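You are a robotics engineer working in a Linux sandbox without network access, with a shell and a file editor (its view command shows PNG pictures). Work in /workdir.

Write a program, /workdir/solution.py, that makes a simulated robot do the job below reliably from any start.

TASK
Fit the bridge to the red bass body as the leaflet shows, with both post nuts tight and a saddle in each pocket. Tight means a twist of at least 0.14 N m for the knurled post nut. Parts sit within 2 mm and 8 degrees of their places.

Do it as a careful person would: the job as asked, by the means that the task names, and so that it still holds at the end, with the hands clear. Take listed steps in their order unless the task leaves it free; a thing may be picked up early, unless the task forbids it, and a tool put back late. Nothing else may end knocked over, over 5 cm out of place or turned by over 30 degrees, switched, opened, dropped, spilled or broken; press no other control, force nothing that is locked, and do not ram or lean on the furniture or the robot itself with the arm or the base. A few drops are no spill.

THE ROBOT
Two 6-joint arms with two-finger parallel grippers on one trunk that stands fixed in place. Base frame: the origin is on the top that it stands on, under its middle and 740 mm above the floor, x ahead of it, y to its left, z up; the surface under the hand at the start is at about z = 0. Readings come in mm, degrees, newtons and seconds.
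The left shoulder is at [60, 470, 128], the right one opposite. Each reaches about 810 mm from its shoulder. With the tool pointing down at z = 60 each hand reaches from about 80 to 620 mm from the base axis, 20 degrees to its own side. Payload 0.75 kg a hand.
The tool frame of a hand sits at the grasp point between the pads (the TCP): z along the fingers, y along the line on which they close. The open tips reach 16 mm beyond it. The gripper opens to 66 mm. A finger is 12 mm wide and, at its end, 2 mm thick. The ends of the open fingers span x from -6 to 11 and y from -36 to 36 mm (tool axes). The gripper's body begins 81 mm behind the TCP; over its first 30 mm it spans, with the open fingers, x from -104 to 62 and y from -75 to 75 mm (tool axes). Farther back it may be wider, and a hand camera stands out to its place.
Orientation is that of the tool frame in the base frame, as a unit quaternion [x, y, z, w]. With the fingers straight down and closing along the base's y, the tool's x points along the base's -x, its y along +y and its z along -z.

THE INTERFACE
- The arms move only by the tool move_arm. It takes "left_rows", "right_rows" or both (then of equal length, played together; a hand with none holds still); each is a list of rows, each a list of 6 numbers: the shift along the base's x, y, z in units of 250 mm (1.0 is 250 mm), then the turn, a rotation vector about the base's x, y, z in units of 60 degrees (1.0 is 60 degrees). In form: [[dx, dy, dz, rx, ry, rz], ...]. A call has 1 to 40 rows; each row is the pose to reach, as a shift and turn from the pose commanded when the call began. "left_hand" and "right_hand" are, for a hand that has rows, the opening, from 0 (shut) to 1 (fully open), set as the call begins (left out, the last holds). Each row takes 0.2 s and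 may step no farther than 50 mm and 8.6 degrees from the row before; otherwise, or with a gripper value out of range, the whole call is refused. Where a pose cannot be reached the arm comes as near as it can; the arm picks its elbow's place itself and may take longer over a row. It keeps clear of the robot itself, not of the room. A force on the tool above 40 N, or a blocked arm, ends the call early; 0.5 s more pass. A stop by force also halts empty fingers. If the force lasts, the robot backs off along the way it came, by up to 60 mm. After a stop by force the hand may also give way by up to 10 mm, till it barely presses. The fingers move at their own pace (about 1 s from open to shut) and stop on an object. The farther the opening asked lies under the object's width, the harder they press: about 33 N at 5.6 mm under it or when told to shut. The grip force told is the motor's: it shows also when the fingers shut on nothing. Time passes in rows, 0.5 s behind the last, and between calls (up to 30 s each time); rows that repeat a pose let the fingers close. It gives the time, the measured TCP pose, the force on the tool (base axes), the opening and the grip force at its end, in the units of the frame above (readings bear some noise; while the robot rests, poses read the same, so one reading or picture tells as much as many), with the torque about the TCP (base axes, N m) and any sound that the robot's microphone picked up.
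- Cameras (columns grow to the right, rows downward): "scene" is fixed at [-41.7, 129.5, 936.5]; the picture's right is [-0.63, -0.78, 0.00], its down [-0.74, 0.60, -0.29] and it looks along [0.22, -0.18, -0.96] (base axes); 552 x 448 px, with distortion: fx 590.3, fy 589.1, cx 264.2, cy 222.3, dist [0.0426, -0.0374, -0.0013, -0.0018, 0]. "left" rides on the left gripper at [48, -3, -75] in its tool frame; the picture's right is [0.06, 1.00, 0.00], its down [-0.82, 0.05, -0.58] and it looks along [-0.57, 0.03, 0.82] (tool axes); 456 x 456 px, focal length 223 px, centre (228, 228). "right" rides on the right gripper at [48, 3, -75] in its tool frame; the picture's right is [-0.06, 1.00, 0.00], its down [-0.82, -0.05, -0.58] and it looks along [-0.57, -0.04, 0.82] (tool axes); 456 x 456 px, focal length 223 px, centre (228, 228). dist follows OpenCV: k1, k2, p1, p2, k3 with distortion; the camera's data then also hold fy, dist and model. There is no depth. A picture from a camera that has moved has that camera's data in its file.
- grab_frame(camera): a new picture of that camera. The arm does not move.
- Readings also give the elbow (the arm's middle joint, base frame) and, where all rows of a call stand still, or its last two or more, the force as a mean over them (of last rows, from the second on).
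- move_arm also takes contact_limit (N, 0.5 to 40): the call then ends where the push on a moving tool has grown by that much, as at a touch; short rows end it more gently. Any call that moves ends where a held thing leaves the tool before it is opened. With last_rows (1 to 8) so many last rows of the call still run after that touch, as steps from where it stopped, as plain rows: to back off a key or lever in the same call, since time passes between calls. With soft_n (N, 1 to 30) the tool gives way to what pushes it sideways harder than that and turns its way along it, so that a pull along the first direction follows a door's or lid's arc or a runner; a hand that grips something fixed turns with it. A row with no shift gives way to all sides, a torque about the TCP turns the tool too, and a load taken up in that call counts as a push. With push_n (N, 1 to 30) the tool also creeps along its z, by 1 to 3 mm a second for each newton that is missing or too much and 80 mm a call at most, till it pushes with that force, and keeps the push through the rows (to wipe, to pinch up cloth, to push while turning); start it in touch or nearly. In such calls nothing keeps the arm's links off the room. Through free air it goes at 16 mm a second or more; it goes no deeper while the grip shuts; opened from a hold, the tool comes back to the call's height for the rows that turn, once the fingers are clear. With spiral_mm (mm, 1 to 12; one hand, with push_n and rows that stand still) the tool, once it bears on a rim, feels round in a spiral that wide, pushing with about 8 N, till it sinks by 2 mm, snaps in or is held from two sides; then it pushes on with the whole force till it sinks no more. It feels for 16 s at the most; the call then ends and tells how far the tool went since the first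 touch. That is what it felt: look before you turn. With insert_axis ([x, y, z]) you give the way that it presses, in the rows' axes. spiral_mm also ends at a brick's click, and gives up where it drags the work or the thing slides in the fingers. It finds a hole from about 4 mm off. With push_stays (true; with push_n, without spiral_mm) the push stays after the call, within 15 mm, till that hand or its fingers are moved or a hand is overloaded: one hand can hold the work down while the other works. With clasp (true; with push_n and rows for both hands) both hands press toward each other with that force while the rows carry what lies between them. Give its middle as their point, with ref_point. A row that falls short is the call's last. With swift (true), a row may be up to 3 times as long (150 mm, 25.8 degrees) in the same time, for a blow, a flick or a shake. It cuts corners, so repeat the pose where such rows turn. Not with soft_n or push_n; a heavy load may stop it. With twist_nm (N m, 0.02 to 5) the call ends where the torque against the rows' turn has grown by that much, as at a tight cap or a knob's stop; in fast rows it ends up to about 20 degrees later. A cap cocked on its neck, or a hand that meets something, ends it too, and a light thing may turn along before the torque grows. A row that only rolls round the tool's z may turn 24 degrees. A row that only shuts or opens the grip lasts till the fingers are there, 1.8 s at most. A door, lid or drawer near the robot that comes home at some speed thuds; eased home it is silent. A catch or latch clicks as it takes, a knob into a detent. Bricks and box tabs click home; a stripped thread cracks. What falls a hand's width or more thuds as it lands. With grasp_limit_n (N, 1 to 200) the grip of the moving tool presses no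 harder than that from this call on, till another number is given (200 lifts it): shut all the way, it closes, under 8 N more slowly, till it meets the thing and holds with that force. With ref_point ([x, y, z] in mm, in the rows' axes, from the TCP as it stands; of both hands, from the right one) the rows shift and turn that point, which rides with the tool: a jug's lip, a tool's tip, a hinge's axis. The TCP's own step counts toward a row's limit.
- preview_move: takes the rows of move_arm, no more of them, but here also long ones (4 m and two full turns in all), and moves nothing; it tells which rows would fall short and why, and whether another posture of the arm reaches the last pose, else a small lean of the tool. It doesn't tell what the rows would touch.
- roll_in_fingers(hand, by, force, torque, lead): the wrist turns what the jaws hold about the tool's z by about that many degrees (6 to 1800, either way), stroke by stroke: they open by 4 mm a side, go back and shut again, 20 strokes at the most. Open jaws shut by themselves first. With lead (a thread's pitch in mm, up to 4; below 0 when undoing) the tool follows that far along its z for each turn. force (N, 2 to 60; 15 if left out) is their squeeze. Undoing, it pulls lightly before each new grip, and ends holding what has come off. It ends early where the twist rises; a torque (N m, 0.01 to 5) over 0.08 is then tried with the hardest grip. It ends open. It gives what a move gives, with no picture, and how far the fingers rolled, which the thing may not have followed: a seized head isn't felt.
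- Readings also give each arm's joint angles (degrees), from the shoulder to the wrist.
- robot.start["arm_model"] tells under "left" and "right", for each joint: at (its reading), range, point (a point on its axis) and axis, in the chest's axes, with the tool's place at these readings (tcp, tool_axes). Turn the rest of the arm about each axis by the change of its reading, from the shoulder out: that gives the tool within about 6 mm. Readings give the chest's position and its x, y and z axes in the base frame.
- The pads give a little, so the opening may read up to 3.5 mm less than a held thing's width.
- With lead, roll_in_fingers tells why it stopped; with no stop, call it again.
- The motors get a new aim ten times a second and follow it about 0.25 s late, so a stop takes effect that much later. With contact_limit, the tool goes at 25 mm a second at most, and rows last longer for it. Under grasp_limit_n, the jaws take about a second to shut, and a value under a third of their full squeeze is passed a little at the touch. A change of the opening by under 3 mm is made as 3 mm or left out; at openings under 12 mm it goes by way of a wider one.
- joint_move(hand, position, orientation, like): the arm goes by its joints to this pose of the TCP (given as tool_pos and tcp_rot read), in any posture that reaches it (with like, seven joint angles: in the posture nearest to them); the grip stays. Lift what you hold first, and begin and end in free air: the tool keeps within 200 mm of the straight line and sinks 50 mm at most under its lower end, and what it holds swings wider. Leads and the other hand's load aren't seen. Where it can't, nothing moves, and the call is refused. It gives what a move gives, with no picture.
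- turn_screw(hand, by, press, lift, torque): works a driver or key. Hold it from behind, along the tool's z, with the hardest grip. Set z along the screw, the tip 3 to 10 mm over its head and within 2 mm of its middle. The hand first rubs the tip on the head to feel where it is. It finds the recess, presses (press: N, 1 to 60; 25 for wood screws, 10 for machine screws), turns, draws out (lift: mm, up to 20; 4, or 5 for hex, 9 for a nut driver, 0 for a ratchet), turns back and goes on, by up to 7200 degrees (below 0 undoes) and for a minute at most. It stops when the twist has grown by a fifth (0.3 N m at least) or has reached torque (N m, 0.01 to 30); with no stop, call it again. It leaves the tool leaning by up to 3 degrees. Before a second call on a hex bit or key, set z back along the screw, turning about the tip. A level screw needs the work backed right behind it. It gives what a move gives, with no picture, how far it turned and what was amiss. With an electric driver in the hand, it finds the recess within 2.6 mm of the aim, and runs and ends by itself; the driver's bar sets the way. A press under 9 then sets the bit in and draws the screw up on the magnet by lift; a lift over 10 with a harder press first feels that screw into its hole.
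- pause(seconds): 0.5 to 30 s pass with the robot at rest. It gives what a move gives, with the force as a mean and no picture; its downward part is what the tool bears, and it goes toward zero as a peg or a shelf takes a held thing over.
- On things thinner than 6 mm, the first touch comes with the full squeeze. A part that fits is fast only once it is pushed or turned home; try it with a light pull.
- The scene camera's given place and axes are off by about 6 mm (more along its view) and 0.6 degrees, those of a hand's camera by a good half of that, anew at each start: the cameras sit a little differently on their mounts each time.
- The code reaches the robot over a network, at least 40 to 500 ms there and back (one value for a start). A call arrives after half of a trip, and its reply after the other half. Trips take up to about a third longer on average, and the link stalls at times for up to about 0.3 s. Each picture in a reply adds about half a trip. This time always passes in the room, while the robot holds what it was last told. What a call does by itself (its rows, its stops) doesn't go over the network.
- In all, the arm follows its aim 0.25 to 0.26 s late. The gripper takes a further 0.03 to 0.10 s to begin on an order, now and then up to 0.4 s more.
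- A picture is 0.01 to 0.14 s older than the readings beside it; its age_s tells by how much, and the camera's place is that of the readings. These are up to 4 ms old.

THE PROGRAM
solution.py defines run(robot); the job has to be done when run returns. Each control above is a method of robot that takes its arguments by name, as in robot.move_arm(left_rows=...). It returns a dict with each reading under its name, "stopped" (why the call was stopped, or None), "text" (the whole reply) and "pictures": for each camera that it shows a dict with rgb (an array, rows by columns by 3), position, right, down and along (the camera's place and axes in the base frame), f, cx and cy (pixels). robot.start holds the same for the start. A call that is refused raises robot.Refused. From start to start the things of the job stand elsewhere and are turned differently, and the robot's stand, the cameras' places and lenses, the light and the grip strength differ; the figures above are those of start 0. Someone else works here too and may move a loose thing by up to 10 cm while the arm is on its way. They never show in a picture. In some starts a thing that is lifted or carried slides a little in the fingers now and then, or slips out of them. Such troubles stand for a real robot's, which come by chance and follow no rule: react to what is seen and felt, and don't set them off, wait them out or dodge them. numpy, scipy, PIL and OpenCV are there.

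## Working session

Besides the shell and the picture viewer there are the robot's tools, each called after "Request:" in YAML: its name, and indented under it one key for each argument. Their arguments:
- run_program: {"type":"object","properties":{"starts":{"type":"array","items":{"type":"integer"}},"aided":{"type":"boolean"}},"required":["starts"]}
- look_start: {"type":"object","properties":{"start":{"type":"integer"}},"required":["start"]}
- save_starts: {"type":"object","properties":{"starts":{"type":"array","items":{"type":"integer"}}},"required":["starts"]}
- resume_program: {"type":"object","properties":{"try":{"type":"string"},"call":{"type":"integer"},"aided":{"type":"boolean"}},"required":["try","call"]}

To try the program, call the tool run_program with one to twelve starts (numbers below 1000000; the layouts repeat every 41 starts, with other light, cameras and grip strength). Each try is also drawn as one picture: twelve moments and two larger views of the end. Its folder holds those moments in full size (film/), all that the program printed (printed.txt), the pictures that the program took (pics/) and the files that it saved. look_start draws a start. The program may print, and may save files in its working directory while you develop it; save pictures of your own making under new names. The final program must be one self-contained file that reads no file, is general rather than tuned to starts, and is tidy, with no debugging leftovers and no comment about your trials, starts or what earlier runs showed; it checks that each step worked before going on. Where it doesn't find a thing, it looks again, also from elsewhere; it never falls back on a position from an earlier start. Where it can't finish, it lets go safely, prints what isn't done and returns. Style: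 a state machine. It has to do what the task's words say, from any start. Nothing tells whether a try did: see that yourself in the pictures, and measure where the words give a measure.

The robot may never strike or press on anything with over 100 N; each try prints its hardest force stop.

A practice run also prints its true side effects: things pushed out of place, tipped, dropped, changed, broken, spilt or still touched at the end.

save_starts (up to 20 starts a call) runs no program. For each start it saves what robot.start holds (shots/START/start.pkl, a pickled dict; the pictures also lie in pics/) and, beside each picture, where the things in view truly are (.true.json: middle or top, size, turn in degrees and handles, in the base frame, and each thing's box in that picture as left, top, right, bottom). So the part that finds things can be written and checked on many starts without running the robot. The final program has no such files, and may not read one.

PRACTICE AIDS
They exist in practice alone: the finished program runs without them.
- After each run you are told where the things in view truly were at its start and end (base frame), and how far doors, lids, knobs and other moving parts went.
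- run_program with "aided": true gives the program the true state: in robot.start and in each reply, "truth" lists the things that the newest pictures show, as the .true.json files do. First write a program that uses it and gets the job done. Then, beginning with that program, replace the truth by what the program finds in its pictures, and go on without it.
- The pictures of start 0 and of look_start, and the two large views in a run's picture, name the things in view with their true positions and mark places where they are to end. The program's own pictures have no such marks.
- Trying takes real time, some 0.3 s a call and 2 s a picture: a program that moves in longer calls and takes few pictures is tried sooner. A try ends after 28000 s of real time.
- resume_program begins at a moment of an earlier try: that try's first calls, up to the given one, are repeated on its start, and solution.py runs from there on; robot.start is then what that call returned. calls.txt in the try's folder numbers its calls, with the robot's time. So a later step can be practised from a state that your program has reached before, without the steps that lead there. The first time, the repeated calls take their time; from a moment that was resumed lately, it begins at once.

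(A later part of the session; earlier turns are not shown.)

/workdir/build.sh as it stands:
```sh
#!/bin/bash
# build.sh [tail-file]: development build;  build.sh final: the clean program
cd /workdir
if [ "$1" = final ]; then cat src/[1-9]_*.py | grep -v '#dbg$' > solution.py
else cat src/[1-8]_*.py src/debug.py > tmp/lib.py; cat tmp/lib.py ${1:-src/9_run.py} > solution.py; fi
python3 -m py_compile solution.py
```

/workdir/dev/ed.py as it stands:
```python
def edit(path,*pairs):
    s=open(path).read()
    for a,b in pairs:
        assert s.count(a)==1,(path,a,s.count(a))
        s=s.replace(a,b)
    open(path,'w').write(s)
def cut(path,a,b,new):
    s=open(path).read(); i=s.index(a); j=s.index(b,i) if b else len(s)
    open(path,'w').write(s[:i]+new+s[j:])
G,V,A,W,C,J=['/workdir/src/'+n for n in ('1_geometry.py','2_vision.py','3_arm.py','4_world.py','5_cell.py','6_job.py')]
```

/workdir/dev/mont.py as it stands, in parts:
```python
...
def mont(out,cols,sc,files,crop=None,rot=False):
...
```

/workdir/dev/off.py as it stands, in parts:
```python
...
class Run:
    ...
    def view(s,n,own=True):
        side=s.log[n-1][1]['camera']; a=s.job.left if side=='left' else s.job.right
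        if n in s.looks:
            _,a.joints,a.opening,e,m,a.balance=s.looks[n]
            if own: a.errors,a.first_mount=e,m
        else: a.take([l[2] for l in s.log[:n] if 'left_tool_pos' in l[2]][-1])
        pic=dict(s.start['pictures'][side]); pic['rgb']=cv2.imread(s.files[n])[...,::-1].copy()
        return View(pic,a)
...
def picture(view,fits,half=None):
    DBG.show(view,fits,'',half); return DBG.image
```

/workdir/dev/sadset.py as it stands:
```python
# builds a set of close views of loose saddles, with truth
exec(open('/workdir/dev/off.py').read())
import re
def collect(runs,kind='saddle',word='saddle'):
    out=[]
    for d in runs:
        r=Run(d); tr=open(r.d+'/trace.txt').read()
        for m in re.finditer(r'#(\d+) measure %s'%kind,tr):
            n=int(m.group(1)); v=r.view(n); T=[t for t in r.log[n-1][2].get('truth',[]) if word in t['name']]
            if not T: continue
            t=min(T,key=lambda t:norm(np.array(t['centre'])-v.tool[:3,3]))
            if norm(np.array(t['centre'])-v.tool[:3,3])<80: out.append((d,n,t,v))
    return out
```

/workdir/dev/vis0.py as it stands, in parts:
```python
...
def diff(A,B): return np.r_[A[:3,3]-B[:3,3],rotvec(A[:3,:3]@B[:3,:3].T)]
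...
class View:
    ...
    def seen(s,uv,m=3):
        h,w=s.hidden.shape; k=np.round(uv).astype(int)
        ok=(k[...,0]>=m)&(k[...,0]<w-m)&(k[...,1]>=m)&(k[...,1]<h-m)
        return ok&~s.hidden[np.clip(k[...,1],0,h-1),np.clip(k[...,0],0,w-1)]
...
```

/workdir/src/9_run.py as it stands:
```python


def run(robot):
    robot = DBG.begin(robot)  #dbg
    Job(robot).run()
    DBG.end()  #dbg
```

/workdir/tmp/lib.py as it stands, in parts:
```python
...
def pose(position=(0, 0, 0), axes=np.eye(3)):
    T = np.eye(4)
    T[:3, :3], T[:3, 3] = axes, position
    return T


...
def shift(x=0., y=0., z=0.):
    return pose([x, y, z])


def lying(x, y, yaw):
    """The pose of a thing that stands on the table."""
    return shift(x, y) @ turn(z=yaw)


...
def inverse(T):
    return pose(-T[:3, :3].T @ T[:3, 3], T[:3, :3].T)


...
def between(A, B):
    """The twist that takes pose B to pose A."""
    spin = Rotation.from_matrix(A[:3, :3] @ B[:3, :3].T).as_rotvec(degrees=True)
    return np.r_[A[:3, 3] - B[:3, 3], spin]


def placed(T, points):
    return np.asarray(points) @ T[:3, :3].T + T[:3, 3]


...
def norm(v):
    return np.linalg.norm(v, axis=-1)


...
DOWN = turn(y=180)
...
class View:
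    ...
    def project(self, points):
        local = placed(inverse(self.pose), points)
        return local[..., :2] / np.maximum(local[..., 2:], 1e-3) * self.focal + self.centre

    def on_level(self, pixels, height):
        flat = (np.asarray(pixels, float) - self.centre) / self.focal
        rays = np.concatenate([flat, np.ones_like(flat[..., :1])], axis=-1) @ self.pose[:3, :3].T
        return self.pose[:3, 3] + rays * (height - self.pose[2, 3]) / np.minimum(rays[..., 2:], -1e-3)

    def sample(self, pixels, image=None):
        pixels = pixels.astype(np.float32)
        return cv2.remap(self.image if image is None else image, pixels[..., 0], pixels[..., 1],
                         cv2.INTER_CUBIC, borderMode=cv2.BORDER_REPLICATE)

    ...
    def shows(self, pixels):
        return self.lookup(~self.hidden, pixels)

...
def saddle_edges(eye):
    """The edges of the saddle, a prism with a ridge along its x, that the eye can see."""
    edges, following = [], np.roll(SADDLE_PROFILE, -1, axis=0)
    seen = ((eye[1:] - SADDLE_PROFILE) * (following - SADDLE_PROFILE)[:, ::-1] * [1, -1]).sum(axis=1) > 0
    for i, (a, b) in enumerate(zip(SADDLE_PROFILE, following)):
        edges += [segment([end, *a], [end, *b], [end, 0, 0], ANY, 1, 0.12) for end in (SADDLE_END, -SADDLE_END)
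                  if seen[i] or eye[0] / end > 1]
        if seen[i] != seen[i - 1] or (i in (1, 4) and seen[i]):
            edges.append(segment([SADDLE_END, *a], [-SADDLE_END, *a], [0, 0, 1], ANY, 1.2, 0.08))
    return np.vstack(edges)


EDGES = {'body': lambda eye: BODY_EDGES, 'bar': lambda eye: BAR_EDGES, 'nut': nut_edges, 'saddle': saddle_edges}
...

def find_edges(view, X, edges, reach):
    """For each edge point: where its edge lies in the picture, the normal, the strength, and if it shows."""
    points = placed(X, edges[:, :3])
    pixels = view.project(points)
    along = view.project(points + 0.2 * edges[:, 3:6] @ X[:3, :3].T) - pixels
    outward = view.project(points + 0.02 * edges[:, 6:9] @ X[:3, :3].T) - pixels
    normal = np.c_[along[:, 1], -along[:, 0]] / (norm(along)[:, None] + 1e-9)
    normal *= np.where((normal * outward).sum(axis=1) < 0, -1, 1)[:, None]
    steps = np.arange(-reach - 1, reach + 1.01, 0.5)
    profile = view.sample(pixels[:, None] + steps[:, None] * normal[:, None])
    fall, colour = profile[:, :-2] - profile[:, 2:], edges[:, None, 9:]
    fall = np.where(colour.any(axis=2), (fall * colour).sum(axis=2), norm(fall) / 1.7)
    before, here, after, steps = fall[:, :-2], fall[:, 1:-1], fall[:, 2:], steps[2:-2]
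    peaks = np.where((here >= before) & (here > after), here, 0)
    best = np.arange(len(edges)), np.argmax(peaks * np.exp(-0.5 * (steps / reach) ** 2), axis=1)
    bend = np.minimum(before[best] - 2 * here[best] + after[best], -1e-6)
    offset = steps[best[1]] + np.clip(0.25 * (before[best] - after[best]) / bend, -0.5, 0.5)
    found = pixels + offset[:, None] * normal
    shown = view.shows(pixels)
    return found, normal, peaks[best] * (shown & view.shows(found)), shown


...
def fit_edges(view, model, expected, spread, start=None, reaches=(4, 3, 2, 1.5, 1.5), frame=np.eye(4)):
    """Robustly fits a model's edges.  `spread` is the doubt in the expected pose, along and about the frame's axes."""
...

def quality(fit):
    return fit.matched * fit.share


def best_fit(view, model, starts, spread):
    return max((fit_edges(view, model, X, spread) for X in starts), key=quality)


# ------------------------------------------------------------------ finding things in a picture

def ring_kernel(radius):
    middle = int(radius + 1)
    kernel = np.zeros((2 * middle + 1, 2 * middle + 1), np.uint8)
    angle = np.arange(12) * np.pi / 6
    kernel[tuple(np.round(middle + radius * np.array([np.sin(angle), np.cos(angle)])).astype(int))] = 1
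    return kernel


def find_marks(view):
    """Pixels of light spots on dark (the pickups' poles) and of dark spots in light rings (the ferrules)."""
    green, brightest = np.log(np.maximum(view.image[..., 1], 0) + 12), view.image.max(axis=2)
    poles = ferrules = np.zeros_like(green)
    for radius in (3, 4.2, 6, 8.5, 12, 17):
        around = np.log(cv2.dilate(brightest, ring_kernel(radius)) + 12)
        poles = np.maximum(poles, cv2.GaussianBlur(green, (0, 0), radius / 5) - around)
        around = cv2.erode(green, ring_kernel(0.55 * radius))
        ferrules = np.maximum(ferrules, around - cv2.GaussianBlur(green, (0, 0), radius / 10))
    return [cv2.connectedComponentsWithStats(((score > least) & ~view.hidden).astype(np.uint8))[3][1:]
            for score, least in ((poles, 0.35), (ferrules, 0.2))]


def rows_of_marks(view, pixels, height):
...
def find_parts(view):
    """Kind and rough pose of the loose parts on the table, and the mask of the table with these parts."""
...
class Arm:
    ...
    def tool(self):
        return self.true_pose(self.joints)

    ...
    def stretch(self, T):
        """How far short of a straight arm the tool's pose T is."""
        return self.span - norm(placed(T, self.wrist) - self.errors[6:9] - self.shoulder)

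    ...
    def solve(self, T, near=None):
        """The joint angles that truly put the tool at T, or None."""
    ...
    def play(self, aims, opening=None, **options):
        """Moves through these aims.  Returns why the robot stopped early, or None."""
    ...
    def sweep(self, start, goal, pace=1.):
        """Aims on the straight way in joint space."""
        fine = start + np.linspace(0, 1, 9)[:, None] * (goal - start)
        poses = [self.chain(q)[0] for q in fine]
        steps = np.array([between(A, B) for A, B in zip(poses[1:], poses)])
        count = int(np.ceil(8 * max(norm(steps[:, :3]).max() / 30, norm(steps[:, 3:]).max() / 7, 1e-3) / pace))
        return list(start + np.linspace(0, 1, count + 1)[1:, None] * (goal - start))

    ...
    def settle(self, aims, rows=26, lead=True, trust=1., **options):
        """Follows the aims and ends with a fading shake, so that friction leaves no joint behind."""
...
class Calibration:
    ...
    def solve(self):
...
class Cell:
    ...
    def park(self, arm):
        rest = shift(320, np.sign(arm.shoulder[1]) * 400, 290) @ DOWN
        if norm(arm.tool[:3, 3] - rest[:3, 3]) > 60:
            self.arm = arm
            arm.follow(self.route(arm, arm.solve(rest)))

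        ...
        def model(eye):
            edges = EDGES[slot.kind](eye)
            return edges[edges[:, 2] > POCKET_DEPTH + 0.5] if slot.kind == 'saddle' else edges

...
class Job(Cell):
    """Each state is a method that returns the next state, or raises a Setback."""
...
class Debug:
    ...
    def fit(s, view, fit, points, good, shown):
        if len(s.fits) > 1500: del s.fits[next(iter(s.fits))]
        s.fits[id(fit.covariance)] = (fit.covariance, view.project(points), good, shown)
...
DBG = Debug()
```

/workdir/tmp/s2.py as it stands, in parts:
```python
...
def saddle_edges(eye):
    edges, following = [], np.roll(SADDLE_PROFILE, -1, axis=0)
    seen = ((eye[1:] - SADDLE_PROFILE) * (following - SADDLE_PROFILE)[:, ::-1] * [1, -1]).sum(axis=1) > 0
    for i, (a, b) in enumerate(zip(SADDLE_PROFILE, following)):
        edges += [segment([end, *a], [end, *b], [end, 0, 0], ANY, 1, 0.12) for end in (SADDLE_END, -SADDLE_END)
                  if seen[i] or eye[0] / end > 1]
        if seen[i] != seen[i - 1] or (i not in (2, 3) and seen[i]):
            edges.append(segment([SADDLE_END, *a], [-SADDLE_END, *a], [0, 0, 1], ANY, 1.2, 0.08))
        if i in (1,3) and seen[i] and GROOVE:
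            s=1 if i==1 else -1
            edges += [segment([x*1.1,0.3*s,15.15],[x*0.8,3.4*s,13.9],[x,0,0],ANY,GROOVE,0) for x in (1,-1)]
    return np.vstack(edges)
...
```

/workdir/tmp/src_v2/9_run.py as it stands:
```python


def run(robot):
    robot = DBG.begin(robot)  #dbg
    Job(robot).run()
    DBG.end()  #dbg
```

```bash
cd /workdir && cat > dev/x6.py <<'EOF'
def run(robot):
    job=Job(robot); arm=job.right; job.park(job.left)
    for want in (45,16):
        p=min(([60+.5*r,-470+.866*r,115] for r in range(300,700,2)),key=lambda p:abs(arm.stretch(shift(*p)@DOWN)-want)); p=np.round(p)
        T=shift(*p)@DOWN; q=arm.solve(T); arm.play(arm.sweep(arm.aim,q))
        for j,step in ((1,.15),(1,-.15),(2,.15),(2,-.15),(None,1.5),(None,-1.5)):
            arm.settle([q],trust=0); T0=arm.tool; q0=arm.joints; Z=[]
            for k in range(1,10):
                arm.play([q+np.eye(6)[j]*step*k if j else arm.solve(shift(z=step*k)@T,q)]); Z.append(between(arm.tool,T0)[2])
            print(want,j,step,'z0 %.1f'%between(T0,T)[2],np.round(Z,1),between(arm.tool,T0)[[0,1,3,4]].round(1),(arm.joints-q0)[[1,2,4]].round(1))
EOF
./build.sh dev/x6.py
```

```text
(no output)
```

Request:
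run_program:
  starts: [34,23]
  aided: true

```text
start 34: the program ran to its end; ended at 174 s after 123 calls; force stops 0; side effects: none; picture: runs/028_start34/film.png
truly, at the start (base frame, mm): bridge bar middle [403.0, -39.0, 5.0], turned -108.0 degrees; brass saddle middle [519.0, -48.0, 8.0], turned 20.0 degrees; brass saddle middle [185.0, -235.0, 8.0], turned -2.0 degrees; brass saddle middle [113.0, -63.0, 8.0], turned -165.0 degrees; brass saddle middle [345.0, 38.0, 8.0], turned 112.0 degrees; knurled post nut middle [589.0, 45.0, 5.0], turned 147.0 degrees; knurled post nut middle [80.0, -155.0, 5.0], turned -139.0 degrees; alnico bar middle [358.0, 485.0, 18.0], turned -90.0 degrees; red bass body middle [383.0, -374.0, 32.0], turned -90.0 degrees; brass base plate middle [283.0, 485.0, 26.0], turned -90.0 degrees; pickup leaflet middle [642.0, 300.0, 133.0], turned -90.0 degrees; bridge leaflet middle [642.0, -230.0, 133.0], turned -90.0 degrees; pole piece middle [301.0, 161.0, 19.0], turned 90.0 degrees; pole piece middle [265.0, 161.0, 19.0], turned 90.0 degrees
truly, at the end (base frame, mm): bridge bar middle [403.0, -39.0, 5.0], turned -108.0 degrees; brass saddle middle [519.0, -48.0, 8.0], turned 20.0 degrees; brass saddle middle [113.0, -63.0, 8.0], turned -165.0 degrees; brass saddle middle [345.0, 38.0, 8.0], turned 112.0 degrees; knurled post nut middle [589.0, 45.0, 5.0], turned 147.0 degrees; knurled post nut middle [80.0, -155.0, 5.0], turned -139.0 degrees; pole piece middle [301.0, 59.0, 19.0], turned 90.0 degrees; pole piece middle [301.0, 93.0, 19.0], turned 90.0 degrees; wound coil middle [368.0, 110.0, 6.0], turned -88.0 degrees; pole piece middle [301.0, 127.0, 19.0], turned 90.0 degrees; wound coil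 middle [428.0, 110.0, 6.0], turned -93.0 degrees; pole piece middle [301.0, 161.0, 19.0], turned 90.0 degrees; pole piece middle [265.0, 161.0, 19.0], turned 90.0 degrees; alnico bar middle [358.0, 485.0, 18.0], turned -90.0 degrees; brass base plate middle [283.0, 485.0, 26.0], turned -90.0 degrees; red bass body middle [383.0, -374.0, 32.0], turned -90.0 degrees
45 1 0.15 z0 4.4 [-0.2 -3.  -3.5 -3.9 -4.  -6.  -6.1 -8.8 -9.3] [-0.8 -1.1 -0.8  0.6] [ 0.7  0.6 -0.3]
45 1 -0.15 z0 -1.1 [1.2 3.2 3.1 1.2 2.  3.1 3.5 4.3 7.1] [ 0.5  1.1  0.6 -0.7] [-0.6 -0.4  0.1]
45 2 0.15 z0 4.8 [-0.1 -4.5 -4.5 -4.5 -4.6 -5.7 -6.9 -7.3 -7.4] [-2.4 -3.8 -1.   0.7] [ 0.1  1.3 -0.1]
45 2 -0.15 z0 -0.4 [0.8 0.9 0.9 2.3 5.3 7.7 7.7 9.3 9.4] [ 3.2  3.9  1.1 -0.8] [-0.1 -1.7  0.3]
45 None 1.5 z0 -5.0 [ 2.1  2.3  3.7  8.1  8.8 11.2 13.7 15.8 16. ] [ 0.6  1.9  0.3 -0.3] [-0.1 -2.9  2.5]
45 None -1.5 z0 -3.5 [ -0.3  -1.3  -3.   -4.9  -6.4  -7.4  -9.5 -11.5 -11.5] [-0.2 -0.8  0.1 -0.1] [-0.1  2.4 -2.5]
16 1 0.15 z0 4.2 [ -0.3  -5.   -5.   -2.5  -2.7  -5.4  -6.   -9.2 -10.4] [-0.8 -0.2 -0.9  0.8] [ 1.1 -0.1  0.2]
16 1 -0.15 z0 -0.9 [ 2.4  0.4  2.9  3.2  3.3  7.4  7.6  9.3 10.7] [ 0.7  1.1  0.7 -0.6] [-0.3 -1.5  0.9]
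16 2 0.15 z0 -2.3 [  0.2  -2.2   2.4  -0.5  -0.6  -5.7  -9.7  -9.4 -11.6] [-2.7 -4.5 -1.4  0.9] [-0.1  2.5 -0.7]
16 2 -0.15 z0 6.8 [ 0.1 -5.8 -5.7 -5.  -3.2 -0.5  2.9  3.   3.1] [ 1.1  2.7  0.7 -0.3] [ 0.3 -1.1  0. ]
16 None 1.5 z0 -2.9 [ 0.2  0.4  4.   5.   6.7 12.  16.4 17.7 23.5] [ 0.6  0.4  1.1 -0.7] [-0.4 -3.8  2.8]
16 None -1.5 z0 -3.3 [  0.2   0.5  -4.9  -6.8 -11.1 -13.3 -13.  -14.2 -16.1] [ 0.1  0.1 -0.2  0. ] [-0.1  3.2 -2.9]

start 23: the program ran to its end; ended at 161 s after 123 calls; force stops 0; side effects: none; picture: runs/028_start23/film.png
truly, at the start (base frame, mm): bridge bar middle [271.0, 72.0, 5.0], turned -59.0 degrees; brass saddle middle [24.0, 95.0, 8.0], turned -175.0 degrees; brass saddle middle [371.0, 88.0, 8.0], turned 116.0 degrees; brass saddle middle [74.0, 43.0, 8.0], turned 112.0 degrees; brass saddle middle [357.0, 151.0, 8.0], turned -154.0 degrees; knurled post nut middle [172.0, 39.0, 5.0], turned -12.0 degrees; knurled post nut middle [144.0, 146.0, 5.0], turned 169.0 degrees; wound coil middle [328.0, 260.0, 6.0], turned -93.0 degrees; wound coil middle [268.0, 260.0, 6.0], turned -88.0 degrees; bridge leaflet middle [551.0, -80.0, 133.0], turned -90.0 degrees; red bass body middle [283.0, -224.0, 32.0], turned -90.0 degrees; pole piece middle [201.0, 209.0, 19.0], turned 90.0 degrees; pole piece middle [201.0, 243.0, 19.0], turned 90.0 degrees; pole piece middle [201.0, 277.0, 19.0], turned 90.0 degrees; pole piece middle [201.0, 311.0, 19.0], turned 90.0 degrees; pole piece middle [165.0, 209.0, 19.0], turned 90.0 degrees
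truly, at the end (base frame, mm): bridge bar middle [271.0, 72.0, 5.0], turned -59.0 degrees; brass saddle middle [24.0, 95.0, 8.0], turned -175.0 degrees; brass saddle middle [371.0, 88.0, 8.0], turned 116.0 degrees; brass saddle middle [74.0, 43.0, 8.0], turned 112.0 degrees; brass saddle middle [357.0, 151.0, 8.0], turned -154.0 degrees; knurled post nut middle [172.0, 39.0, 5.0], turned -12.0 degrees; knurled post nut middle [144.0, 146.0, 5.0], turned 169.0 degrees; bridge leaflet middle [551.0, -80.0, 133.0], turned -90.0 degrees; red bass body middle [283.0, -224.0, 32.0], turned -90.0 degrees; pole piece middle [201.0, 209.0, 19.0], turned 90.0 degrees; wound coil middle [328.0, 260.0, 6.0], turned -93.0 degrees; wound coil middle [268.0, 260.0, 6.0], turned -88.0 degrees; pole piece middle [165.0, 209.0, 19.0], turned 90.0 degrees; pole piece middle [201.0, 243.0, 19.0], turned 90.0 degrees; pole piece middle [165.0, 243.0, 19.0], turned 90.0 degrees; pickup leaflet middle [542.0, 450.0, 133.0], turned -90.0 degrees
45 1 0.15 z0 -3.8 [ 0.1  0.2  0.3  1.8  1.8  1.8  1.3 -4.2 -4.2] [-0.2  0.1 -0.6  0.2] [ 0.6 -0.3  0.3]
45 1 -0.15 z0 -1.3 [ 0.1 -0.7 -0.7 -0.6 -0.5  2.2  3.3  3.5  3.7] [ 0.6  1.2  0.5 -0.3] [-0.2 -0.3 -0. ]
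45 2 0.15 z0 0.9 [-2.  -2.1 -2.1 -4.1 -5.1 -5.1 -7.5 -8.3 -8.1] [-2.7 -4.8 -1.1  0.7] [-0.1  1.7 -0.3]
45 2 -0.15 z0 -1.2 [ 0.   1.5  2.6  2.7  5.1  5.2  8.  10.5 10.4] [ 3.   4.5  1.3 -0.8] [-0.1 -1.9  0.4]
45 None 1.5 z0 -0.8 [-0.9 -0.5 -0.5 -0.2  2.   2.3  5.2  5.9  7.8] [-0.8 -2.  -0.5  0.3] [-0.1 -1.3  2. ]
45 None -1.5 z0 -3.6 [-0.1 -1.1 -1.6 -3.  -3.1 -5.8 -5.9 -8.2 -8.3] [ 1.2  0.7  0.3 -0.2] [ 0.1  1.4 -1.9]
16 1 0.15 z0 -9.5 [-0.1  0.1  5.7  5.8  4.9  2.7  2.5  2.3  2.3] [-0.8 -0.1 -0.1  0.2] [ 0.2 -0.8  0.8]
16 1 -0.15 z0 -7.3 [ 2.7  5.3  8.7  8.9  9.  10.4  8.1  8.3  8.7] [ 0.  -0.5  0.3 -0.2] [-0.5 -0.8  0.9]
16 2 0.15 z0 2.6 [-5.  -7.2 -2.6 -1.1 -1.3 -6.9 -7.1 -7.2 -9.7] [-2.1 -3.4 -1.4  0.7] [ 0.2  1.5 -0.2]
16 2 -0.15 z0 -0.3 [1.8 4.4 4.5 8.1 7.8 7.7 9.  9.  9.3] [ 1.6  4.4  1.1 -0.6] [ 0.5 -2.8  1. ]
16 None 1.5 z0 -0.7 [ 0.2  1.4  1.9  5.3  5.7  5.6  8.  16.  17.8] [-0.5 -0.7  0.6 -0.3] [-0.4 -2.7  2.4]
16 None -1.5 z0 -6.3 [  0.1   0.3  -0.2  -0.2  -3.5  -7.1  -7.1 -11.6 -14.3] [ 0.5  1.4  0.1 -0. ] [ 0.1  2.6 -2.8]
```

```bash
cd /workdir && cat > tmp/e.py <<'EOF'
exec(open('dev/ed.py').read())
cut(V,"def quality(fit):","# ------------------------------------------------------------------ finding things in a picture",'''def quality(fit):
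    return fit.matched * fit.share


def slide_edges(view, model, X, reach=7):
    """Slides a model about in the picture.  Returns how well it meets edges at best, and its pose there."""
    edges = model(placed(inverse(X), view.pose[:3, 3]))
    points, pixels, normal = edge_normals(view, X, edges)
    shifts = np.mgrid[-reach:reach + 1, -reach:reach + 1].reshape(2, -1).T
    pixels = pixels + shifts[:, None]
    fall = norm(view.sample(pixels - normal / 2) - view.sample(pixels + normal / 2))
    scores, middle = (fall / (fall + 14)).mean(axis=1), points.mean(axis=0)
    return scores.max(), shift(*view.on_level(view.project(middle) + shifts[scores.argmax()], middle[2]) - middle) @ X


def search_edges(view, kind, guesses, spread):
    """The best fit of a part near any of these rough poses."""
    slid = sorted((slide_edges(view, EDGES[kind], X) for X in guesses), key=lambda entry: -entry[0])
    return max((fit_edges(view, EDGES[kind], X, spread, reaches=(2.5, 2, 1.5, 1.5)) for _, X in slid[:4]), key=quality)


def groove_contrast(view, X):
    """How much more the colour changes across the middle of a saddle's roof, at the string's groove, than beside it."""
    x = np.arange(-5.5, 5.6, 0.5)
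    lines = [np.c_[x, np.tile([y, 15.6 - abs(y) / 2], (len(x), 1))] for y in (-2.5, -1.5, -0.5, 0.5, 1.5, 2.5)]
    change = norm(np.diff(view.sample(view.project(placed(X, lines))), axis=1)).mean(axis=0)
    off_middle = np.abs(x[1:] + x[:-1]) / 2
    return change[off_middle < 1.5].mean() / (change[off_middle > 3].max() + 1)


''')
edit(V,('''def find_edges(view, X, edges, reach):
    """For each edge point: where its edge lies in the picture, the normal, the strength, and if it shows."""
    points = placed(X, edges[:, :3])
''','''def edge_normals(view, X, edges):
    """The edge points of a model at the pose X, their pixels, and their outward normals in the picture."""
    points = placed(X, edges[:, :3])
'''),('''    normal *= np.where((normal * outward).sum(axis=1) < 0, -1, 1)[:, None]
''','''    return points, pixels, normal * np.where((normal * outward).sum(axis=1) < 0, -1, 1)[:, None]


def find_edges(view, X, edges, reach):
    """For each edge point: where its edge lies in the picture, the normal, the strength, and if it shows."""
    _, pixels, normal = edge_normals(view, X, edges)
'''),("(i in (1, 4) and seen[i])","(i not in (2, 3) and seen[i])"))
EOF
python3 tmp/e.py; cat src/[1-8]_*.py src/debug.py > tmp/lib.py
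cat > tmp/s3.py <<'EOF'
exec(open('/workdir/dev/sadset.py').read())
DBG.quiet=True
S=collect(['024_start0','024_start9','024_start34']+['025_start%d'%s for s in (17,34,23,4,7,28)])
R=[]
for d,n,t,v in S:
    found=[X for k,X in find_parts(v)[0] if k=='saddle' and norm(X[:2,3]-t['centre'][:2])<15]
    p=found[0][:2,3] if found else np.array(t['centre'][:2])-[2,0]
    f=search_edges(v,'saddle',[lying(*p,y) for y in range(0,180,15)],[3,3,1.2,.5,.5,10])
    R.append((t['tilt'],f.share,groove_contrast(v,f.pose),v.tool[2,3]))
    if (t['tilt']==0)!=(R[-1][2]>1.2): print(d,n,R[-1],len(found))
R=np.array(R)
for t in (0,90): print(t,np.percentile(R[R[:,0]==t,2],[0,2,10,50,90,98,100]))
EOF
python3 tmp/s3.py
python3 - <<'EOF'
exec(open('/workdir/dev/off.py').read())
r=Run('025_start28'); mont('/workdir/tmp/m.png',4,.7,[r.files[n] for n in r.grabs[:8]]) if 0 else os.system('python3 /workdir/dev/mont.py /workdir/tmp/m.png 4 0.7 '+' '.join(r.files[n] for n in r.grabs[:8]))
EOF
```

```text
025_start7 439 (0, np.float64(0.5111111111111111), np.float32(0.92821205), np.float64(21.968101189968117)) 1
0 [ 0.93  1.57  2.92  7.49 14.08 18.37 20.67]
90 [0.02 0.02 0.02 0.26 0.56 0.71 0.77]
```

View /workdir/tmp/m.png

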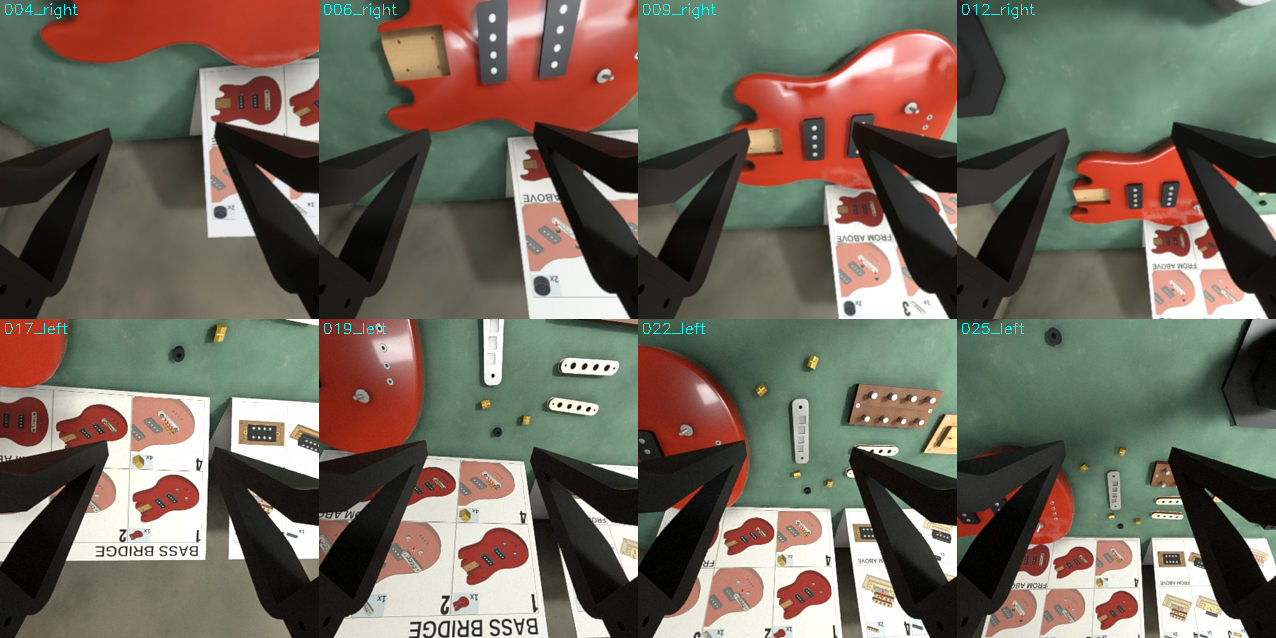

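```bash
cd /workdir && wc -l src/*.py && cat build.sh && cat src/1_geometry.py
```

```text
   89 src/1_geometry.py
  438 src/2_vision.py
  211 src/3_arm.py
  148 src/4_world.py
  358 src/5_cell.py
  394 src/6_job.py
    6 src/9_run.py
   94 src/debug.py
 1738 total
#!/bin/bash
# build.sh [tail-file]: development build;  build.sh final: the clean program
cd /workdir
if [ "$1" = final ]; then cat src/[1-9]_*.py | grep -v '#dbg$' > solution.py
else cat src/[1-8]_*.py src/debug.py > tmp/lib.py; cat tmp/lib.py ${1:-src/9_run.py} > solution.py; fi
python3 -m py_compile solution.py
"""Fits the bridge to the bass body: the bar onto the posts, both nuts tight, four saddles in.

Lengths are in mm and angles in degrees.  A pose is a 4 x 4 matrix; a twist is a shift followed
by a rotation vector, both in the base's axes.  The arms' readings are some degrees off, so each
arm is calibrated from its own pictures, and every grasp and fit is steered by the hand's camera.
"""
from collections import Counter, namedtuple
from itertools import islice, product

import cv2
import numpy as np
from scipy import ndimage
from scipy.spatial.transform import Rotation


class Setback(Exception):
    """A step did not work; the state machine decides how to go on."""


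# ------------------------------------------------------------------ poses

def pose(position=(0, 0, 0), axes=np.eye(3)):
    T = np.eye(4)
    T[:3, :3], T[:3, 3] = axes, position
    return T


def rotation(vector):
    return cv2.Rodrigues(np.radians(np.asarray(vector, float)))[0]


def turn(x=0., y=0., z=0.):
    return pose(axes=rotation([x, y, z]))


def shift(x=0., y=0., z=0.):
    return pose([x, y, z])


def lying(x, y, yaw):
    """The pose of a thing that stands on the table."""
    return shift(x, y) @ turn(z=yaw)


def flattened(T):
    return lying(*T[:2, 3], yaw_of(T))


def inverse(T):
    return pose(-T[:3, :3].T @ T[:3, 3], T[:3, :3].T)


def moved(T, twist):
    return pose(T[:3, 3] + twist[:3], rotation(twist[3:]) @ T[:3, :3])


def between(A, B):
    """The twist that takes pose B to pose A."""
    spin = Rotation.from_matrix(A[:3, :3] @ B[:3, :3].T).as_rotvec(degrees=True)
    return np.r_[A[:3, 3] - B[:3, 3], spin]


def placed(T, points):
    return np.asarray(points) @ T[:3, :3].T + T[:3, 3]


def yaw_of(T):
    return np.degrees(np.arctan2(T[1, 0], T[0, 0]))


def tilt_of(T):
    return np.degrees(np.arccos(np.clip(T[2, 2], -1, 1)))


def wrapped(angle, period=360):
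    return (angle + period / 2) % period - period / 2


def norm(v):
    return np.linalg.norm(v, axis=-1)


def nearest_rotation(columns):
    u, _, v = np.linalg.svd(np.array(columns, float).T)
    return u @ v


DOWN = turn(y=180)
```

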